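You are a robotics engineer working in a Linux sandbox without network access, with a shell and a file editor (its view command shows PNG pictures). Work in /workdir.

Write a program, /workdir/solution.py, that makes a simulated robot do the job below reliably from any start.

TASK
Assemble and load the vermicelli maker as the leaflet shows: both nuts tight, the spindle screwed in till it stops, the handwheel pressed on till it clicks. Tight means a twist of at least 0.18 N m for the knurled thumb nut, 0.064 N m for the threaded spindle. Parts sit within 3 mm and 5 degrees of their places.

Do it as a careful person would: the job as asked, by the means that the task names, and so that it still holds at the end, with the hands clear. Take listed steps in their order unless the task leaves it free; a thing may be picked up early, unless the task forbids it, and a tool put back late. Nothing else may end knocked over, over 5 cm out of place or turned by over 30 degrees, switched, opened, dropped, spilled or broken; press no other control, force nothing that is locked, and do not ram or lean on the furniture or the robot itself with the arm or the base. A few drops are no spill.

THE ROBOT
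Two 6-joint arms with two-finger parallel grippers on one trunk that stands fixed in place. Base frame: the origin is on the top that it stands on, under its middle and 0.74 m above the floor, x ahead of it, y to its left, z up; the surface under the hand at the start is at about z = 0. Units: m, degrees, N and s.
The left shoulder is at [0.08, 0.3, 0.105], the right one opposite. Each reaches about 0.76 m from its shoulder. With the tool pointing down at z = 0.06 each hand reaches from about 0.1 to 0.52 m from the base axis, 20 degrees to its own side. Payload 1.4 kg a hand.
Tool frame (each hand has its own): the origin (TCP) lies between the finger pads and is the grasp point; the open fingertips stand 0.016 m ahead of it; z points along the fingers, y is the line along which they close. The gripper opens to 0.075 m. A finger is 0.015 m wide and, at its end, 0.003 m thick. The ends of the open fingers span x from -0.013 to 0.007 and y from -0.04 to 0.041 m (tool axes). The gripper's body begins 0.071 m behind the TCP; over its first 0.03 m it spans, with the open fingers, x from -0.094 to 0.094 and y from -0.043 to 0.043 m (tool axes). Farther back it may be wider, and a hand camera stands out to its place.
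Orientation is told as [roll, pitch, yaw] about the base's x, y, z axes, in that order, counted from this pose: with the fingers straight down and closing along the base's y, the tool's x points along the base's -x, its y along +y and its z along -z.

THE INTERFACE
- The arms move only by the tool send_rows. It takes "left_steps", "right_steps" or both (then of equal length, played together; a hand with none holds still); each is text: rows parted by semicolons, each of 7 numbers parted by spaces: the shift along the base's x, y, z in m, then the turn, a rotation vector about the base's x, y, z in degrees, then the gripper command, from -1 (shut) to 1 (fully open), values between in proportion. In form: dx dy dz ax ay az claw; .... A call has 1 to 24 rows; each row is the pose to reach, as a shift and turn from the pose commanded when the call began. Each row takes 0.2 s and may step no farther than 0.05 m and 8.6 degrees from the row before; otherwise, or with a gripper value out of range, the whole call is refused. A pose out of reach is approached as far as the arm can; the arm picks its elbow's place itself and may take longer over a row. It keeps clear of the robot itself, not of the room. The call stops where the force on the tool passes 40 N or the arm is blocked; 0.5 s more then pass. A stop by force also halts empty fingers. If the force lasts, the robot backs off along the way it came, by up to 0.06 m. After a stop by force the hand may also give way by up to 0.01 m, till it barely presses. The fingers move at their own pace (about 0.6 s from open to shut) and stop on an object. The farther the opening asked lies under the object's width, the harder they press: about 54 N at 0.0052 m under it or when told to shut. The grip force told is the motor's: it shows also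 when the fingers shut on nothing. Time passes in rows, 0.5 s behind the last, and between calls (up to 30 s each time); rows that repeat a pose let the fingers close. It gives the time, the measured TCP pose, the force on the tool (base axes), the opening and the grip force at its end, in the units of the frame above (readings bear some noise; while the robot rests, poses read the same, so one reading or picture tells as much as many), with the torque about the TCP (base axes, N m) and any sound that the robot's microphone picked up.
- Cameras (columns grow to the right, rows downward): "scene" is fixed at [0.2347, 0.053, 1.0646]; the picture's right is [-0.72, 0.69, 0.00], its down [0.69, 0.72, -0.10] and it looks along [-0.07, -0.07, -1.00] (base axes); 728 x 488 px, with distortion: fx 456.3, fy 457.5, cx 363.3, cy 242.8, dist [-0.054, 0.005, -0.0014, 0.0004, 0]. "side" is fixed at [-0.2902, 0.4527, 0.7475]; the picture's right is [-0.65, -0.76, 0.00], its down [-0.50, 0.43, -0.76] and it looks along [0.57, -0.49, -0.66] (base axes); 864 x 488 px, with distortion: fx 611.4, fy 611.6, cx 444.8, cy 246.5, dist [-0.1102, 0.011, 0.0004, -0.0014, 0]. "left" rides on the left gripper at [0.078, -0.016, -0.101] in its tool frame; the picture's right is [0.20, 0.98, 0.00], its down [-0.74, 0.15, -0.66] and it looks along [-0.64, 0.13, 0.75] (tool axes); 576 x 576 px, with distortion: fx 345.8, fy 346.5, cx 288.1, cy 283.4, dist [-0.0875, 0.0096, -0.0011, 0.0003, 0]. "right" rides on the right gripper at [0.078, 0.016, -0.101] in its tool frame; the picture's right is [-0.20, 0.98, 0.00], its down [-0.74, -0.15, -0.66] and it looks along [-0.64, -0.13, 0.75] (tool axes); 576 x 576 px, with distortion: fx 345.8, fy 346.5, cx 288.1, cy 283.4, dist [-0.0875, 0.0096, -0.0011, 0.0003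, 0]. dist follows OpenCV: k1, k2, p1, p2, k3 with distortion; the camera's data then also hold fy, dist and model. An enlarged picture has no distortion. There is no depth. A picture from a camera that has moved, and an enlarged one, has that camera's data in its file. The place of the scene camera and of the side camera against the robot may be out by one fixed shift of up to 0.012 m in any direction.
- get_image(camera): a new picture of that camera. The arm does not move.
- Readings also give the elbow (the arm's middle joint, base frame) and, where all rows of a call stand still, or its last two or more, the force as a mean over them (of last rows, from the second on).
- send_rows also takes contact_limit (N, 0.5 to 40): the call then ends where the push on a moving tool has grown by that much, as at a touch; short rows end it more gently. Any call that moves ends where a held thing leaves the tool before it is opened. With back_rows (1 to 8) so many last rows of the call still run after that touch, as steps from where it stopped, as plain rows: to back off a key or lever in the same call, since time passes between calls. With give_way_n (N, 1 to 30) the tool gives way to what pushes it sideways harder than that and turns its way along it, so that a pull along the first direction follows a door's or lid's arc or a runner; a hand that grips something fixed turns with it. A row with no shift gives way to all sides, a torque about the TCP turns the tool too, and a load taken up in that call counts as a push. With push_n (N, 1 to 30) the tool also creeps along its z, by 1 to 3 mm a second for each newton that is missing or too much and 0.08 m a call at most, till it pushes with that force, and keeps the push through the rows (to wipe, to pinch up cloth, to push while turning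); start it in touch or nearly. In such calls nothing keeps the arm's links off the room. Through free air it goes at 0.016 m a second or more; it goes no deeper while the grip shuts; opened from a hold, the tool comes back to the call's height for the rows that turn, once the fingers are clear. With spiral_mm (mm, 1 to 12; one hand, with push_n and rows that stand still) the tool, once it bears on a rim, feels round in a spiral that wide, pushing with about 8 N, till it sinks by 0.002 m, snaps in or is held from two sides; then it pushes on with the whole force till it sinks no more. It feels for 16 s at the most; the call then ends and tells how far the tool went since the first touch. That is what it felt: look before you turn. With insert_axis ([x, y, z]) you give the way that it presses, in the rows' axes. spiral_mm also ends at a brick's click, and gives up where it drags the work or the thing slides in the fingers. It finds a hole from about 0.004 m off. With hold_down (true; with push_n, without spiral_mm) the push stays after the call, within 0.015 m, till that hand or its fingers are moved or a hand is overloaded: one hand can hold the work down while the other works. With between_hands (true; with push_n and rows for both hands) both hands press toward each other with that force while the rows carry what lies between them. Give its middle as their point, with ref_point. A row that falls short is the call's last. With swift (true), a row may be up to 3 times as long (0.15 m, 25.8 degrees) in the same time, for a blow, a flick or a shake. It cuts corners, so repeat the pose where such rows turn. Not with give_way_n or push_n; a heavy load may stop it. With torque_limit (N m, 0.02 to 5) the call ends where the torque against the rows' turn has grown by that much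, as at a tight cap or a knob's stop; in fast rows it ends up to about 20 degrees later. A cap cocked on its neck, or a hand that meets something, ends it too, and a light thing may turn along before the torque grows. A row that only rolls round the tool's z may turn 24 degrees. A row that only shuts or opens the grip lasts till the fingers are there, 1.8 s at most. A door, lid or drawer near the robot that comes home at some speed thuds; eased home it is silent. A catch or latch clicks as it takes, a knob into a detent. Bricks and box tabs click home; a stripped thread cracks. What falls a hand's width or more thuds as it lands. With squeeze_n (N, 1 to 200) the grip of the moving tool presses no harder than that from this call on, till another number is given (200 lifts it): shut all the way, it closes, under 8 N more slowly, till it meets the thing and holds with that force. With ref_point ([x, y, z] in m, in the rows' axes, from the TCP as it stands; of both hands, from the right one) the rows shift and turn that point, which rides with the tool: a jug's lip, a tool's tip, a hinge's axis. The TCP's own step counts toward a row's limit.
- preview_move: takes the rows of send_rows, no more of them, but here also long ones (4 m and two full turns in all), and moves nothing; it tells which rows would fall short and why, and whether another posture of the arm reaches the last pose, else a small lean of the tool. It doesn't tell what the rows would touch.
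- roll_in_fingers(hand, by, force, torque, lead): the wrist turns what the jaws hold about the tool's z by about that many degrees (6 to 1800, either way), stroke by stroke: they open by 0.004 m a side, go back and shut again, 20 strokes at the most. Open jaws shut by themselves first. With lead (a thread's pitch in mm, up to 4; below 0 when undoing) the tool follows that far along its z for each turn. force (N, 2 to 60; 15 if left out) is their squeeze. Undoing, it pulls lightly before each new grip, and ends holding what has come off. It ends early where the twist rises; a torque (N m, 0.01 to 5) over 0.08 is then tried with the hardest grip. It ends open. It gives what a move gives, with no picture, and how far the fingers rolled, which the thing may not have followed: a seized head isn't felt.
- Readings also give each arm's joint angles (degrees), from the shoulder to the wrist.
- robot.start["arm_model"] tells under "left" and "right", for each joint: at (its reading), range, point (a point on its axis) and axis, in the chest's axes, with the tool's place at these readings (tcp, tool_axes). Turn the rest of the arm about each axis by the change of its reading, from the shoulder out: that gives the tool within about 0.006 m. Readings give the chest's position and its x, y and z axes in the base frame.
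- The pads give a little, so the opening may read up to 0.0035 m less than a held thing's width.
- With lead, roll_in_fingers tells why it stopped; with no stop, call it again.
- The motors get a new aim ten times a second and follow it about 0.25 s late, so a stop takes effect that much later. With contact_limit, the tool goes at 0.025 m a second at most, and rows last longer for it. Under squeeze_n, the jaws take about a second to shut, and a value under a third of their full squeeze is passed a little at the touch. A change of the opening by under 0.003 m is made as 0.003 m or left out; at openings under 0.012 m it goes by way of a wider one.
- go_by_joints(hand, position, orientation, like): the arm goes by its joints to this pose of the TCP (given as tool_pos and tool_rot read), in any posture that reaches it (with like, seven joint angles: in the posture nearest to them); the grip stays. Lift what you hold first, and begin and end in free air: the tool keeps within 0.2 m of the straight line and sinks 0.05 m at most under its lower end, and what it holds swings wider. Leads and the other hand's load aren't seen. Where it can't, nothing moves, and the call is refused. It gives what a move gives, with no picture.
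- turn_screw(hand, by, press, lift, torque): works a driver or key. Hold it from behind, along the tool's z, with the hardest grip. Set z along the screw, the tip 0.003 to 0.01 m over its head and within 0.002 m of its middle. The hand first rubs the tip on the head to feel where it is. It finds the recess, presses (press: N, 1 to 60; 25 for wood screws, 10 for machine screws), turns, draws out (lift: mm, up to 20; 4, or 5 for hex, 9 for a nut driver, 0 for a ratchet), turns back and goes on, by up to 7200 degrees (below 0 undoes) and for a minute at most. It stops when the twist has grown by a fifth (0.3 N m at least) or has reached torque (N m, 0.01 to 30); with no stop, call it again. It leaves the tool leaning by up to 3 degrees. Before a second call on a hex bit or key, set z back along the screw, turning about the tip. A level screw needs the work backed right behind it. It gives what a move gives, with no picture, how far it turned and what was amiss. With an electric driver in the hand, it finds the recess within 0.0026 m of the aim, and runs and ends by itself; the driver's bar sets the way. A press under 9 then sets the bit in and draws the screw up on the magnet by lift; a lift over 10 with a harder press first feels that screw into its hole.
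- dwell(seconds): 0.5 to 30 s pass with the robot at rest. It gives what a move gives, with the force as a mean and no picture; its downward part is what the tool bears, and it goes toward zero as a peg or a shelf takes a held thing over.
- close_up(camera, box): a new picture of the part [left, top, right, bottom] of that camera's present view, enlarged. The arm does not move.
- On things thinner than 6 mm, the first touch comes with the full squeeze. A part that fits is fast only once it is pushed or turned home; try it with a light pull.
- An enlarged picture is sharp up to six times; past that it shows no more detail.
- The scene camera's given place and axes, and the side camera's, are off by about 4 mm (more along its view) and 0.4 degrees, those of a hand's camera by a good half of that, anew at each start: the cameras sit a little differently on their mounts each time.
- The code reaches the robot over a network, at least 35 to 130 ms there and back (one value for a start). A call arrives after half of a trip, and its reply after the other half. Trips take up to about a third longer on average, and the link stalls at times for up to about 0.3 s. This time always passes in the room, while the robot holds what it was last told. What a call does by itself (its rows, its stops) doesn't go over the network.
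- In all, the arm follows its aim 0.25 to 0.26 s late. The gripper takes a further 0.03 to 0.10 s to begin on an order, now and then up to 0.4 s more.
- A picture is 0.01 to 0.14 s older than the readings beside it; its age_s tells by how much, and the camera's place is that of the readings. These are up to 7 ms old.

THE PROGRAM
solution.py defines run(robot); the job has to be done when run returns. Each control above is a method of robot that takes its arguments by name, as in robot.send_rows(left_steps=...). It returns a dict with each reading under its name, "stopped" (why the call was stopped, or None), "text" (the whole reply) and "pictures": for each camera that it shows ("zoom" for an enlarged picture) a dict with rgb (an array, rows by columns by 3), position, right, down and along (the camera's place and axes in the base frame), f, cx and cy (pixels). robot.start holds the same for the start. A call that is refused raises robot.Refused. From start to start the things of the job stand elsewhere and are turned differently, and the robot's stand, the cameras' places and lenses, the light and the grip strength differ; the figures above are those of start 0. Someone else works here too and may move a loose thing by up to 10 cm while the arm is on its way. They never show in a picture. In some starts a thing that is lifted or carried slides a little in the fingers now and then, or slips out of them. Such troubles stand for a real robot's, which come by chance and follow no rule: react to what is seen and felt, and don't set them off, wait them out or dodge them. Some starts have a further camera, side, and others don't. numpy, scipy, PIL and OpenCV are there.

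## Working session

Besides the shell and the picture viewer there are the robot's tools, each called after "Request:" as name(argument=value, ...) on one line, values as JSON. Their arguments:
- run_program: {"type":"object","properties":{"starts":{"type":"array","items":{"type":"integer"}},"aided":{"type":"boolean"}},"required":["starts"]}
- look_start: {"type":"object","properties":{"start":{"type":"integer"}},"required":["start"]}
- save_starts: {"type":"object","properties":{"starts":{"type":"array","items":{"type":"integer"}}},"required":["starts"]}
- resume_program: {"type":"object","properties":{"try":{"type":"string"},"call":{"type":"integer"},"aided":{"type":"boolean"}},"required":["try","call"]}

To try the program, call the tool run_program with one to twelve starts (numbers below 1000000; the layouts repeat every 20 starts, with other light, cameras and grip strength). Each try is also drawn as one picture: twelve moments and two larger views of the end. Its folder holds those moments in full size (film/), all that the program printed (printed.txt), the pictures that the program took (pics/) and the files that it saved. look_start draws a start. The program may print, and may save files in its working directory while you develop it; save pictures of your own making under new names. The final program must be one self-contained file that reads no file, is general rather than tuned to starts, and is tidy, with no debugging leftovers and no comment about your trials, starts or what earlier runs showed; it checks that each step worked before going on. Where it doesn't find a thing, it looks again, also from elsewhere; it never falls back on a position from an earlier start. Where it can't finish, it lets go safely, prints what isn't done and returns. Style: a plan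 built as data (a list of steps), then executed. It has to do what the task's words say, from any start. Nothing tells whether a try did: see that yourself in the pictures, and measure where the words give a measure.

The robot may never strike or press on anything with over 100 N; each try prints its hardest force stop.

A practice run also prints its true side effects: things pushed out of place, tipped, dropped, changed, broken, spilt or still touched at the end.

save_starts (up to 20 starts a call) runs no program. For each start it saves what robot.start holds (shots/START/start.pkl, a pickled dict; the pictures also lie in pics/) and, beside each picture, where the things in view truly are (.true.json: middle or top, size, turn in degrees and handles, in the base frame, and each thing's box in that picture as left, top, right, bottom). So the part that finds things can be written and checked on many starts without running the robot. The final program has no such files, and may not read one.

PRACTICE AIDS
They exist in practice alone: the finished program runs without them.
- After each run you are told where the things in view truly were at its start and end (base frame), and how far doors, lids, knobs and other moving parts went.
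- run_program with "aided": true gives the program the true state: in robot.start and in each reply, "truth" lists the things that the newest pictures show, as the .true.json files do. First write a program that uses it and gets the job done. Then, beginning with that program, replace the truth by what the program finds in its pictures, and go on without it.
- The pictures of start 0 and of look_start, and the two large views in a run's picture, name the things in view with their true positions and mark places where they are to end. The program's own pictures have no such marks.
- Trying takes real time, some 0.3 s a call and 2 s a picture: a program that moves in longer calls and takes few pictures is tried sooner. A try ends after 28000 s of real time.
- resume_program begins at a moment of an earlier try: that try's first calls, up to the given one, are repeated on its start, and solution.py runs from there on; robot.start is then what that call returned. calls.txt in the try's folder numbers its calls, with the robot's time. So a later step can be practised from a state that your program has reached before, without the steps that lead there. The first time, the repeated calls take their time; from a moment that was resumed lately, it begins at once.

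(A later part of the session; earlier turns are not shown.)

Request:
run_program(starts=[102,103,107,109,113,119])

```text
start 102: the program ran to its end; ended at 1934 s after 975 calls; force stops 0; side effects: bp bar was dropped, not set down; bp dough was dropped, not set down; bp barrel was dropped, not set down; bp nut0 was dropped, not set down; bp die was dropped, not set down; picture: runs/027_start102/film.png
truly, at the start (base frame, m): brass noodle die middle [0.28, 0.064, 0.017], turned -122.0 degrees; press barrel middle [0.262, 0.239, 0.039], turned 67.0 degrees; roll of rice dough middle [0.518, 0.301, 0.021], turned -6.0 degrees; press piston middle [0.354, 0.157, 0.02], turned 12.0 degrees; press crossbar middle [0.465, -0.325, 0.024], turned -90.0 degrees; knurled thumb nut middle [0.272, -0.232, 0.016], turned -9.0 degrees; knurled thumb nut middle [0.284, -0.447, 0.009], turned 25.0 degrees; threaded spindle middle [0.37, -0.4, 0.055], turned -90.0 degrees; press handwheel middle [0.36, -0.267, 0.021], turned -90.0 degrees; pink napkin middle [0.433, 0.349, 0.02], its own corners [[0.414, 0.292, 0.001], [0.327, 0.323, 0.017], [0.383, 0.393, 0.001], [0.561, 0.311, 0.004]], 26% lying open; spindle board middle [0.375, -0.325, 0.019], turned -90.0 degrees; barrel board middle [0.375, 0.115, 0.004], turned -90.0 degrees; vermicelli maker stand middle [0.31, -0.105, 0.082], turned -90.0 degrees; yellow t-shirt middle [0.441, -0.567, 0.032], its own corners (two of the hem, then the upper outer ends) [[0.339, -0.594, 0.002], [0.428, -0.609, 0.001], [0.514, -0.639, 0.003], [0.403, -0.474, 0.001]], the middle of its top edge [0.537, -0.533, 0.009], 23% lying open; vermicelli maker leaflet middle [0.628, -0.048, 0.133], turned -88.0 degrees
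truly, at the end (base frame, m): brass noodle die middle [0.266, 0.104, 0.017], turned -119.0 degrees; press barrel middle [0.278, 0.32, 0.034], turned 84.0 degrees; roll of rice dough middle [0.431, 0.199, 0.037], turned -104.0 degrees; press piston middle [0.339, 0.188, 0.02], turned -36.0 degrees; press crossbar middle [0.352, -0.206, 0.013], turned 1.0 degrees; knurled thumb nut middle [0.3, -0.26, 0.016], turned 62.0 degrees; knurled thumb nut middle [0.277, -0.407, 0.016], turned 84.0 degrees; threaded spindle middle [0.175, -0.448, 0.011], turned -50.0 degrees; press handwheel middle [0.199, -0.489, 0.013], turned -126.0 degrees; spindle board middle [0.375, -0.326, 0.019], turned -90.0 degrees; vermicelli maker stand middle [0.31, -0.105, 0.082], turned -90.0 degrees; yellow t-shirt middle [0.441, -0.567, 0.032], its own corners (two of the hem, then the upper outer ends) [[0.339, -0.594, 0.002], [0.428, -0.609, 0.001], [0.514, -0.639, 0.003], [0.403, -0.474, 0.001]], the middle of its top edge [0.537, -0.533, 0.009], 23% lying open; pink napkin middle [0.433, 0.349, 0.02], its own corners [[0.414, 0.292, 0.001], [0.327, 0.323, 0.017], [0.383, 0.393, 0.001], [0.564, 0.312, 0.003]], 26% lying open; barrel board middle [0.374, 0.115, 0.004], turned -90.0 degrees

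start 103: the program ran to its end; ended at 2017 s after 949 calls; force stops 0; side effects: none; picture: runs/027_start103/film.png
truly, at the start (base frame, m): brass noodle die middle [0.344, 0.108, 0.017], turned -27.0 degrees; press barrel middle [0.225, 0.245, 0.038], turned 2.0 degrees; roll of rice dough middle [0.48, 0.273, 0.037], turned -100.0 degrees; press piston middle [0.494, 0.036, 0.016], turned -50.0 degrees; press crossbar middle [0.465, -0.275, 0.024], turned -90.0 degrees; knurled thumb nut middle [0.422, -0.317, 0.016], turned -98.0 degrees; knurled thumb nut middle [0.316, -0.372, 0.016], turned 153.0 degrees; threaded spindle middle [0.37, -0.35, 0.055], turned -90.0 degrees; press handwheel middle [0.382, -0.232, 0.021], turned 116.0 degrees; spindle board middle [0.375, -0.275, 0.019], turned -90.0 degrees; pink napkin middle [0.433, 0.398, 0.019], its own corners [[0.414, 0.342, 0.001], [0.327, 0.374, 0.017], [0.383, 0.443, 0.001], [0.559, 0.348, 0.006]], 26% lying open; barrel board middle [0.375, 0.163, 0.004], turned -91.0 degrees; yellow t-shirt middle [0.441, -0.517, 0.032], its own corners (two of the hem, then the upper outer ends) [[0.339, -0.544, 0.002], [0.428, -0.559, 0.001], [0.514, -0.589, 0.003], [0.403, -0.424, 0.001]], the middle of its top edge [0.537, -0.483, 0.009], 23% lying open; vermicelli maker stand middle [0.31, -0.055, 0.082], turned -90.0 degrees; vermicelli maker leaflet middle [0.638, -0.055, 0.133], turned -90.0 degrees
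truly, at the end (base frame, m): brass noodle die middle [0.329, 0.2, 0.017], turned -17.0 degrees; press barrel middle [0.232, -0.498, 0.034], turned 8.0 degrees; roll of rice dough middle [0.48, 0.273, 0.037], turned -100.0 degrees; press piston middle [0.494, 0.036, 0.016], turned -50.0 degrees; press crossbar middle [0.173, -0.123, 0.008], turned -93.0 degrees; knurled thumb nut middle [0.422, -0.317, 0.016], turned -98.0 degrees; knurled thumb nut middle [0.316, -0.372, 0.016], turned 153.0 degrees; threaded spindle middle [0.392, -0.177, 0.019], turned -10.0 degrees; press handwheel middle [0.381, -0.238, 0.021], turned 113.0 degrees; barrel board middle [0.375, 0.163, 0.004], turned -91.0 degrees; pink napkin middle [0.433, 0.398, 0.019], its own corners [[0.414, 0.342, 0.001], [0.327, 0.374, 0.017], [0.383, 0.443, 0.001], [0.559, 0.348, 0.006]], 26% lying open; vermicelli maker stand middle [0.31, -0.055, 0.082], turned -90.0 degrees; spindle board middle [0.375, -0.275, 0.019], turned -90.0 degrees; yellow t-shirt middle [0.441, -0.517, 0.032], its own corners (two of the hem, then the upper outer ends) [[0.339, -0.544, 0.002], [0.428, -0.559, 0.001], [0.514, -0.589, 0.003], [0.403, -0.424, 0.001]], the middle of its top edge [0.537, -0.483, 0.009], 23% lying open; vermicelli maker leaflet middle [0.638, -0.055, 0.133], turned -90.0 degrees
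truly, parts that move: red gift box left side turns from 90 (shut) to 0 (open) degrees: 0 at the start, 0 to 0 on the way, 0 at the end; red gift box left front ear turns from 90 (shut) to 0 (open) degrees: -0 at the start, -0 to -0 on the way, -0 at the end

start 107: the program ran to its end; ended at 1398 s after 824 calls; force stops 0; side effects: none; picture: runs/027_start107/film.png
truly, at the start (base frame, m): brass noodle die middle [0.374, 0.128, 0.017], turned 80.0 degrees; press barrel middle [0.229, 0.259, 0.039], turned -29.0 degrees; roll of rice dough middle [0.415, 0.314, 0.037], turned 109.0 degrees; press piston middle [0.396, 0.209, 0.02], turned -18.0 degrees; press crossbar middle [0.485, -0.316, 0.016], turned -2.0 degrees; knurled thumb nut middle [0.374, -0.224, 0.016], turned 124.0 degrees; knurled thumb nut middle [0.251, -0.162, 0.016], turned -88.0 degrees; threaded spindle middle [0.37, -0.3, 0.055], turned -90.0 degrees; press handwheel middle [0.381, -0.148, 0.021], turned -91.0 degrees; spindle board middle [0.375, -0.225, 0.019], turned -90.0 degrees; barrel board middle [0.375, 0.215, 0.004], turned -90.0 degrees; pink napkin middle [0.433, 0.448, 0.019], its own corners [[0.414, 0.392, 0.001], [0.327, 0.424, 0.017], [0.383, 0.493, 0.001], [0.559, 0.398, 0.006]], 26% lying open; yellow t-shirt middle [0.441, -0.467, 0.032], its own corners (two of the hem, then the upper outer ends) [[0.339, -0.494, 0.002], [0.428, -0.509, 0.001], [0.514, -0.539, 0.003], [0.403, -0.374, 0.001]], the middle of its top edge [0.537, -0.433, 0.009], 23% lying open; vermicelli maker stand middle [0.31, -0.005, 0.082], turned -90.0 degrees; vermicelli maker leaflet middle [0.626, 0.021, 0.133], turned -92.0 degrees; upper tier board middle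 [0.575, -0.425, -0.191], turned -90.0 degrees
truly, at the end (base frame, m): brass noodle die middle [0.368, 0.108, 0.017], turned 85.0 degrees; press barrel middle [0.375, 0.164, 0.033], turned -101.0 degrees; roll of rice dough middle [0.253, 0.427, 0.021], turned 129.0 degrees; press piston middle [0.369, 0.221, 0.02], turned -83.0 degrees; press crossbar middle [0.291, -0.456, 0.009], turned -36.0 degrees; knurled thumb nut middle [0.328, -0.216, 0.016], turned 131.0 degrees; knurled thumb nut middle [0.251, -0.162, 0.016], turned -88.0 degrees; threaded spindle middle [0.268, -0.315, 0.055], turned -61.0 degrees; press handwheel middle [0.237, -0.507, 0.013], turned -176.0 degrees; spindle board middle [0.375, -0.225, 0.019], turned -90.0 degrees; vermicelli maker stand middle [0.31, -0.005, 0.082], turned -90.0 degrees; yellow t-shirt middle [0.441, -0.467, 0.032], its own corners (two of the hem, then the upper outer ends) [[0.343, -0.496, 0.001], [0.428, -0.509, 0.001], [0.514, -0.539, 0.003], [0.403, -0.374, 0.001]], the middle of its top edge [0.537, -0.433, 0.009], 23% lying open; barrel board middle [0.375, 0.214, 0.004], turned -90.0 degrees; pink napkin middle [0.433, 0.448, 0.019], its own corners [[0.414, 0.392, 0.001], [0.327, 0.424, 0.017], [0.383, 0.493, 0.001], [0.559, 0.398, 0.006]], 26% lying open; red gift box lid middle [0.58, -0.135, -0.193], turned to -0.0 degrees (shut 90.0, open 0.0); vermicelli maker leaflet middle [0.626, 0.021, 0.133], turned -92.0 degrees
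truly, parts that move: red gift box front wall turns from 90 (shut) to 0 (open) degrees: -0 at the start, -0 to -0 on the way, -0 at the end; red gift box lid turns from 90 (shut) to 0 (open) degrees: -0 at the start, -0 to -0 on the way, -0 at the end; red gift box back wall turns from 90 (shut) to 0 (open) degrees: -0 at the start, -0 to -0 on the way, -0 at the end

start 109: the program ran to its end; ended at 2016 s after 924 calls; force stops 0; side effects: none; picture: runs/027_start109/film.png
truly, at the start (base frame, m): brass noodle die middle [0.335, 0.24, 0.017], turned -80.0 degrees; press barrel middle [0.423, 0.395, 0.039], turned 12.0 degrees; roll of rice dough middle [0.283, 0.437, 0.021], turned -3.0 degrees; press piston middle [0.513, 0.315, 0.017], turned 83.0 degrees; press crossbar middle [0.465, -0.175, 0.024], turned -90.0 degrees; knurled thumb nut middle [0.283, -0.118, 0.016], turned 162.0 degrees; knurled thumb nut middle [0.424, -0.238, 0.016], turned -178.0 degrees; threaded spindle middle [0.37, -0.25, 0.055], turned -90.0 degrees; press handwheel middle [0.371, -0.149, 0.021], turned 76.0 degrees; barrel board middle [0.375, 0.265, 0.004], turned -90.0 degrees; yellow t-shirt middle [0.441, -0.417, 0.032], its own corners (two of the hem, then the upper outer ends) [[0.339, -0.444, 0.002], [0.428, -0.459, 0.001], [0.514, -0.489, 0.003], [0.403, -0.324, 0.001]], the middle of its top edge [0.537, -0.383, 0.009], 23% lying open; spindle board middle [0.375, -0.175, 0.019], turned -90.0 degrees; pink napkin middle [0.433, 0.498, 0.019], its own corners [[0.414, 0.442, 0.001], [0.327, 0.474, 0.017], [0.383, 0.543, 0.001], [0.559, 0.448, 0.006]], 26% lying open; vermicelli maker stand middle [0.31, 0.045, 0.082], turned -90.0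 degrees; vermicelli maker leaflet middle [0.625, 0.058, 0.133], turned -91.0 degrees
truly, at the end (base frame, m): brass noodle die middle [0.355, 0.249, 0.017], turned -150.0 degrees; press barrel middle [0.43, 0.402, 0.038], turned 12.0 degrees; roll of rice dough middle [0.266, 0.484, 0.021], turned -102.0 degrees; press piston middle [0.513, 0.315, 0.017], turned 83.0 degrees; press crossbar middle [0.333, 0.35, 0.016], turned -18.0 degrees; knurled thumb nut middle [0.283, -0.118, 0.016], turned 162.0 degrees; knurled thumb nut middle [0.423, -0.238, 0.016], turned -178.0 degrees; threaded spindle middle [0.427, -0.12, 0.019], turned -91.0 degrees; press handwheel middle [0.344, -0.151, 0.021], turned 71.0 degrees; barrel board middle [0.375, 0.265, 0.004], turned -90.0 degrees; yellow t-shirt middle [0.441, -0.417, 0.032], its own corners (two of the hem, then the upper outer ends) [[0.339, -0.444, 0.002], [0.428, -0.459, 0.001], [0.514, -0.489, 0.003], [0.403, -0.324, 0.001]], the middle of its top edge [0.537, -0.383, 0.009], 23% lying open; pink napkin middle [0.433, 0.498, 0.019], its own corners [[0.414, 0.442, 0.001], [0.327, 0.475, 0.016], [0.383, 0.543, 0.001], [0.559, 0.448, 0.006]], 26% lying open; spindle board middle [0.375, -0.175, 0.019], turned -90.0 degrees; vermicelli maker stand middle [0.31, 0.045, 0.082], turned -90.0 degrees

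start 113: the program ran to its end; ended at 1865 s after 963 calls; force stops 0; side effects: bp die was dropped, not set down; bp bar was dropped, not set down; bp nut0 was dropped, not set down; bp barrel was dropped, not set down; picture: runs/027_start113/film.png
truly, at the start (base frame, m): brass noodle die middle [0.285, 0.193, 0.017], turned -141.0 degrees; press barrel middle [0.371, 0.146, 0.042], turned 2.0 degrees; roll of rice dough middle [0.255, 0.313, 0.037], turned 87.0 degrees; press piston middle [0.468, 0.151, 0.02], turned -11.0 degrees; press crossbar middle [0.465, -0.225, 0.024], turned -90.0 degrees; knurled thumb nut middle [0.275, -0.187, 0.016], turned -128.0 degrees; knurled thumb nut middle [0.289, -0.246, 0.016], turned -60.0 degrees; threaded spindle middle [0.37, -0.3, 0.055], turned -90.0 degrees; press handwheel middle [0.383, -0.17, 0.021], turned -78.0 degrees; spindle board middle [0.375, -0.225, 0.019], turned -90.0 degrees; barrel board middle [0.375, 0.215, 0.004], turned -90.0 degrees; pink napkin middle [0.433, 0.448, 0.019], its own corners [[0.414, 0.392, 0.001], [0.327, 0.424, 0.017], [0.383, 0.493, 0.001], [0.559, 0.398, 0.006]], 26% lying open; yellow t-shirt middle [0.441, -0.467, 0.032], its own corners (two of the hem, then the upper outer ends) [[0.339, -0.494, 0.002], [0.428, -0.509, 0.001], [0.514, -0.539, 0.003], [0.403, -0.374, 0.001]], the middle of its top edge [0.537, -0.433, 0.009], 23% lying open; vermicelli maker stand middle [0.31, -0.005, 0.082], turned -90.0 degrees; vermicelli maker leaflet middle [0.638, -0.005, 0.133], turned -90.0 degrees
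truly, at the end (base frame, m): brass noodle die middle [0.249, 0.46, 0.009], turned -66.0 degrees; press barrel middle [0.532, -0.118, 0.025], turned 1.0 degrees; roll of rice dough middle [0.325, 0.221, 0.037], turned 53.0 degrees; press piston middle [0.405, 0.281, 0.02], turned 13.0 degrees; press crossbar middle [0.167, -0.123, 0.008], turned -94.0 degrees; knurled thumb nut middle [0.294, -0.127, 0.016], turned -158.0 degrees; knurled thumb nut middle [0.23, -0.493, 0.008], turned -114.0 degrees; threaded spindle middle [0.303, -0.426, 0.011], turned -74.0 degrees; press handwheel middle [0.304, -0.217, 0.021], turned -124.0 degrees; barrel board middle [0.375, 0.215, 0.004], turned -90.0 degrees; vermicelli maker stand middle [0.31, -0.005, 0.082], turned -90.0 degrees; pink napkin middle [0.433, 0.448, 0.019], its own corners [[0.414, 0.392, 0.001], [0.327, 0.424, 0.017], [0.383, 0.493, 0.001], [0.559, 0.398, 0.006]], 26% lying open; yellow t-shirt middle [0.441, -0.467, 0.032], its own corners (two of the hem, then the upper outer ends) [[0.339, -0.494, 0.002], [0.428, -0.509, 0.001], [0.514, -0.539, 0.003], [0.403, -0.374, 0.001]], the middle of its top edge [0.537, -0.433, 0.009], 23% lying open; spindle board middle [0.375, -0.225, 0.019], turned -90.0 degrees; vermicelli maker leaflet middle [0.644, -0.005, 0.133], turned -89.0 degrees

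start 119: the program ran to its end; ended at 1572 s after 885 calls; force stops 0; side effects: none; picture: runs/027_start119/film.png
truly, at the start (base frame, m): brass noodle die middle [0.259, 0.359, 0.017], turned 44.0 degrees; press barrel middle [0.267, 0.277, 0.042], turned -81.0 degrees; roll of rice dough middle [0.445, 0.279, 0.037], turned 101.0 degrees; press piston middle [0.358, 0.364, 0.02], turned -76.0 degrees; press crossbar middle [0.471, -0.241, 0.016], turned -149.0 degrees; knurled thumb nut middle [0.455, -0.064, 0.016], turned 116.0 degrees; knurled thumb nut middle [0.28, -0.114, 0.016], turned 118.0 degrees; threaded spindle middle [0.37, -0.25, 0.055], turned -90.0 degrees; press handwheel middle [0.36, -0.117, 0.021], turned -90.0 degrees; barrel board middle [0.375, 0.265, 0.004], turned -90.0 degrees; yellow t-shirt middle [0.441, -0.417, 0.032], its own corners (two of the hem, then the upper outer ends) [[0.339, -0.444, 0.002], [0.428, -0.459, 0.001], [0.514, -0.489, 0.003], [0.403, -0.324, 0.001]], the middle of its top edge [0.537, -0.383, 0.009], 23% lying open; spindle board middle [0.375, -0.175, 0.019], turned -90.0 degrees; pink napkin middle [0.433, 0.498, 0.019], its own corners [[0.414, 0.442, 0.001], [0.327, 0.474, 0.017], [0.383, 0.543, 0.001], [0.559, 0.448, 0.006]], 26% lying open; vermicelli maker stand middle [0.31, 0.045, 0.082], turned -90.0 degrees; vermicelli maker leaflet middle [0.626, 0.06, 0.133], turned -91.0 degrees
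truly, at the end (base frame, m): brass noodle die middle [0.178, 0.492, 0.009], turned 121.0 degrees; press barrel middle [0.276, 0.49, 0.034], turned -31.0 degrees; roll of rice dough middle [0.351, 0.231, 0.037], turned 99.0 degrees; press piston middle [0.365, 0.287, 0.021], turned 23.0 degrees; press crossbar middle [0.247, -0.504, 0.008], turned 135.0 degrees; knurled thumb nut middle [0.169, -0.484, 0.008], turned -1.0 degrees; knurled thumb nut middle [0.298, -0.071, 0.021], turned 139.0 degrees; threaded spindle middle [0.23, -0.425, 0.047], turned -103.0 degrees; press handwheel middle [0.308, -0.166, 0.021], turned -71.0 degrees; spindle board middle [0.369, -0.176, 0.019], turned -92.0 degrees; vermicelli maker stand middle [0.31, 0.045, 0.082], turned -90.0 degrees; yellow t-shirt middle [0.441, -0.417, 0.032], its own corners (two of the hem, then the upper outer ends) [[0.339, -0.444, 0.002], [0.428, -0.459, 0.001], [0.514, -0.489, 0.003], [0.403, -0.324, 0.001]], the middle of its top edge [0.537, -0.383, 0.009], 23% lying open; barrel board middle [0.375, 0.265, 0.004], turned -90.0 degrees; pink napkin middle [0.433, 0.498, 0.019], its own corners [[0.414, 0.442, 0.001], [0.327, 0.474, 0.017], [0.383, 0.543, 0.001], [0.559, 0.448, 0.006]], 26% lying open; vermicelli maker leaflet middle [0.626, 0.06, 0.133], turned -91.0 degrees
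```

```bash
cd /workdir; ls runs | tail -20; wc -l work/p*.py; for d in runs/027_*; do echo "== $d"; grep -E "STEP|DROPPED|RECOVERED|FAILED|MOUNTED|TROUBLE|Traceback" $d/log.txt | cut -c1-220 | head -40; done
```

```text
025_start75
025_start76
026_start80
026_start81
026_start84
026_start86
026_start88
026_start91
026_start92
026_start93
026_start94
026_start95
026_start97
026_start98
027_start102
027_start103
027_start107
027_start109
027_start113
027_start119
   115 work/p1_geom.py
   203 work/p2_shape.py
   141 work/p3_parts.py
   183 work/p4_view.py
   113 work/p5_chain.py
   284 work/p6_arm.py
   144 work/p7_cell.py
   426 work/p8_find.py
   805 work/p9_job.py
    29 work/probe2.py
    51 work/probe_lib.py
  2494 total
== runs/027_start102
[58 103s] STEP lay die
[78 135s] DROPPED die [292.2  13.9 194.4] tilt 17
[78 135s] TROUBLE dropped for practice
[131 214s] RECOVERED die
[137 232s] STEP lay dough
[155 274s] DROPPED dough [526.5 244.9 143.2] tilt 92
[155 274s] TROUBLE dropped for practice
[211 369s] RECOVERED dough
[219 397s] STEP press handwheel
[238 429s] DROPPED handwheel [ 351.6 -232.9  149.4] tilt 8
[238 429s] TROUBLE dropped for practice
[286 498s] RECOVERED handwheel
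[292 520s] STEP lay crossbar
[312 556s] DROPPED crossbar [ 352.6 -196.5  177.6] tilt 12
[312 556s] TROUBLE dropped for practice
[349 615s] TROUBLE no way to take it
[381 631s] TROUBLE no way to take it
[425 716s] TROUBLE it is not where it was
[425 716s] FAILED crossbar 4 attempts failed
[426 723s] STEP lay right nut
[442 756s] DROPPED right nut [ 302.  -198.5  177.6] tilt 8
[442 756s] TROUBLE dropped for practice
[496 842s] RECOVERED right nut
[501 858s] STEP lay barrel
[520 900s] DROPPED barrel [326.  117.7 605.4] tilt 88
[520 900s] TROUBLE dropped for practice
[606 1138s] TROUBLE it is not where it was
[651 1202s] RECOVERED barrel
[659 1230s] STEP lay piston
[675 1270s] DROPPED piston [372.5  96.7 145.2] tilt 6
[675 1270s] TROUBLE dropped for practice
[722 1342s] RECOVERED piston
[728 1360s] STEP lay spindle
[743 1389s] DROPPED spindle [ 386.2 -255.9  113.2] tilt 3
[743 1389s] TROUBLE dropped for practice
[786 1454s] TROUBLE it is not where it was
[969 1913s] RECOVERED spindle
== runs/027_start103
[55 103s] STEP lay spindle
[76 131s] DROPPED spindle [ 386.7 -183.4  124. ] tilt 2
[76 131s] TROUBLE dropped for practice
[264 575s] TROUBLE it is not where it was
[450 1018s] TROUBLE it is not where it was
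[636 1460s] TROUBLE it is not where it was
[636 1460s] FAILED spindle 4 attempts failed
[637 1466s] STEP lay barrel
[650 1476s] TROUBLE it is not where it was
[705 1541s] DROPPED barrel [346.2  75.  358.2] tilt 48
[705 1541s] TROUBLE dropped for practice
[773 1665s] RECOVERED barrel
[781 1694s] STEP lay crossbar
[802 1728s] TROUBLE the right arm was stopped: stopped in row 7 (right hand): the held thing left the tool; the commanded pose is now the measured one
[861 1837s] RECOVERED crossbar
[871 1876s] STEP lay die
[891 1915s] DROPPED die [379.5  25.4 129.8] tilt 9
[891 1915s] TROUBLE dropped for practice
[943 1997s] RECOVERED die
== runs/027_start107
[59 111s] STEP lay barrel
[80 143s] DROPPED barrel [338.9 174.9 387.6] tilt 68
[80 143s] TROUBLE dropped for practice
[139 246s] RECOVERED barrel
[147 275s] STEP lay die
[168 319s] TROUBLE the fingers missed it
[205 366s] TROUBLE it is not where it was
[244 400s] TROUBLE it is not where it was
[290 446s] TROUBLE it is not where it was
[290 446s] FAILED die 4 attempts failed
[291 452s] STEP press handwheel
[310 485s] DROPPED handwheel [311.4 -53.7 248.6] tilt 7
[310 485s] TROUBLE dropped for practice
[363 572s] TROUBLE the fingers missed it
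[398 626s] TROUBLE the fingers missed it
[433 672s] RECOVERED handwheel
[441 701s] STEP lay piston
[463 748s] DROPPED piston [339.1 126.6 188.5] tilt 14
[463 748s] TROUBLE dropped for practice
[518 829s] RECOVERED piston
[524 850s] STEP lay spindle
[544 889s] DROPPED spindle [ 383.2 -253.7   97.9] tilt 7
[544 889s] TROUBLE dropped for practice
[596 965s] RECOVERED spindle
[602 984s] STEP lay crossbar
[620 1013s] DROPPED crossbar [ 473.7 -243.1   92. ] tilt 1
[620 1013s] TROUBLE dropped for practice
[671 1104s] RECOVERED crossbar
[678 1130s] STEP lay dough
[695 1161s] DROPPED dough [386.1 274.5 156.4] tilt 14
[695 1161s] TROUBLE dropped for practice
[746 1243s] RECOVERED dough
[752 1265s] STEP lay right nut
[769 1305s] DROPPED right nut [ 358.6 -176.9  116.8] tilt 5
[769 1305s] TROUBLE dropped for practice
[819 1380s] RECOVERED right nut
== runs/027_start109
[63 116s] STEP lay crossbar
[85 149s] DROPPED crossbar [411.9 -59.8 166.1] tilt 5
[85 149s] TROUBLE dropped for practice
[139 246s] RECOVERED crossbar
[140 250s] TROUBLE the right arm was stopped: stopped in row 9 (right hand): the held thing left the tool; the commanded pose is now the measured one
[185 298s] RECOVERED crossbar
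[193 326s] STEP lay dough
[217 380s] DROPPED dough [364.5 321.1 128.5] tilt 36
[217 380s] TROUBLE dropped for practice
[274 473s] RECOVERED dough
[281 500s] STEP lay die
[301 544s] DROPPED die [514.7 106.3 370.1] tilt 66
[301 544s] TROUBLE dropped for practice
[357 637s] RECOVERED die
[362 655s] STEP lay spindle
[379 686s] DROPPED spindle [ 392.2 -112.5  119.7] tilt 1
[379 686s] TROUBLE dropped for practice
[566 1126s] TROUBLE it is not where it was
[738 1541s] TROUBLE the right arm was stopped: stopped in row 8 (right hand): the held thing left the tool; the commanded pose is now the measured one
[923 2010s] TROUBLE it is not where it was
[923 2010s] FAILED spindle 4 attempts failed
== runs/027_start113
[58 105s] STEP lay right nut
[79 136s] DROPPED right nut [ 319.  -101.8  182.4] tilt 8
[79 136s] TROUBLE dropped for practice
[130 208s] RECOVERED right nut
[135 225s] STEP lay piston
[156 257s] DROPPED piston [373.1  24.9  97.9] tilt 1
[156 257s] TROUBLE dropped for practice
[209 330s] TROUBLE the left arm was stopped: stopped in row 8 (left hand): the held thing left the tool; the commanded pose is now the measured one
[262 381s] RECOVERED piston
[267 398s] STEP press handwheel
[287 435s] DROPPED handwheel [367.1 -74.3 207.3] tilt 6
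[287 435s] TROUBLE dropped for practice
[338 510s] RECOVERED handwheel
[343 532s] STEP lay die
[363 572s] DROPPED die [461.3 203.  343.1] tilt 40
[363 572s] TROUBLE dropped for practice
[414 649s] RECOVERED die
[419 667s] STEP lay spindle
[437 698s] DROPPED spindle [ 395.8 -155.   121.5] tilt 1
[437 698s] TROUBLE dropped for practice
[492 787s] RECOVERED spindle
[499 815s] STEP lay barrel
[516 850s] DROPPED barrel [428.2  15.7 163.2] tilt 22
[516 850s] TROUBLE dropped for practice
[561 895s] TROUBLE no way to take it
[633 1053s] TROUBLE no way to take it
[801 1506s] TROUBLE it can't be found
[801 1506s] FAILED barrel 4 attempts failed
[802 1527s] STEP lay crossbar
[818 1560s] DROPPED crossbar [376.9 -64.4 191. ] tilt 5
[818 1560s] TROUBLE dropped for practice
[873 1680s] RECOVERED crossbar
[883 1718s] STEP lay dough
[900 1756s] DROPPED dough [297.6 265.1 111.6] tilt 7
[900 1756s] TROUBLE dropped for practice
[957 1846s] RECOVERED dough
== runs/027_start119
[57 113s] STEP lay barrel
[78 145s] DROPPED barrel [402.  223.8 186.8] tilt 31
[78 145s] TROUBLE dropped for practice
[136 231s] RECOVERED barrel
[143 256s] STEP lay dough
[166 294s] DROPPED dough [390.5 121.2  87.6] tilt 1
[166 294s] TROUBLE dropped for practice
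[219 366s] RECOVERED dough
[225 385s] STEP lay crossbar
[251 421s] DROPPED crossbar [ 464.9 -111.9  111.9] tilt 0
[251 421s] TROUBLE dropped for practice
[328 572s] RECOVERED crossbar
[335 594s] STEP lay piston
[355 635s] DROPPED piston [349.  215.3 186. ] tilt 14
[355 635s] TROUBLE dropped for practice
[418 754s] TROUBLE it is not where it was
[485 875s] TROUBLE it is not where it was
[542 963s] TROUBLE it is not where it was
[542 963s] FAILED piston 4 attempts failed
[543 971s] STEP lay right nut
[562 1010s] DROPPED right nut [304.  -55.7 180.9] tilt 10
[562 1010s] TROUBLE dropped for practice
[616 1096s] RECOVERED right nut
[622 1121s] STEP lay die
[640 1157s] DROPPED die [452.  335.3 213.1] tilt 41
[640 1157s] TROUBLE dropped for practice
[691 1236s] RECOVERED die
[697 1262s] STEP lay spindle
[714 1294s] TROUBLE the right arm was stopped: stopped in row 4 (right hand): the held thing left the tool; the commanded pose is now the measured one
[764 1374s] TROUBLE the right arm was stopped: stopped in row 8 (right hand): the held thing left the tool; the commanded pose is now the measured one
[808 1418s] RECOVERED spindle
[815 1444s] STEP press handwheel
[831 1478s] DROPPED handwheel [360.9 -64.6 156.2] tilt 7
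[831 1478s] TROUBLE dropped for practice
[880 1557s] RECOVERED handwheel
```

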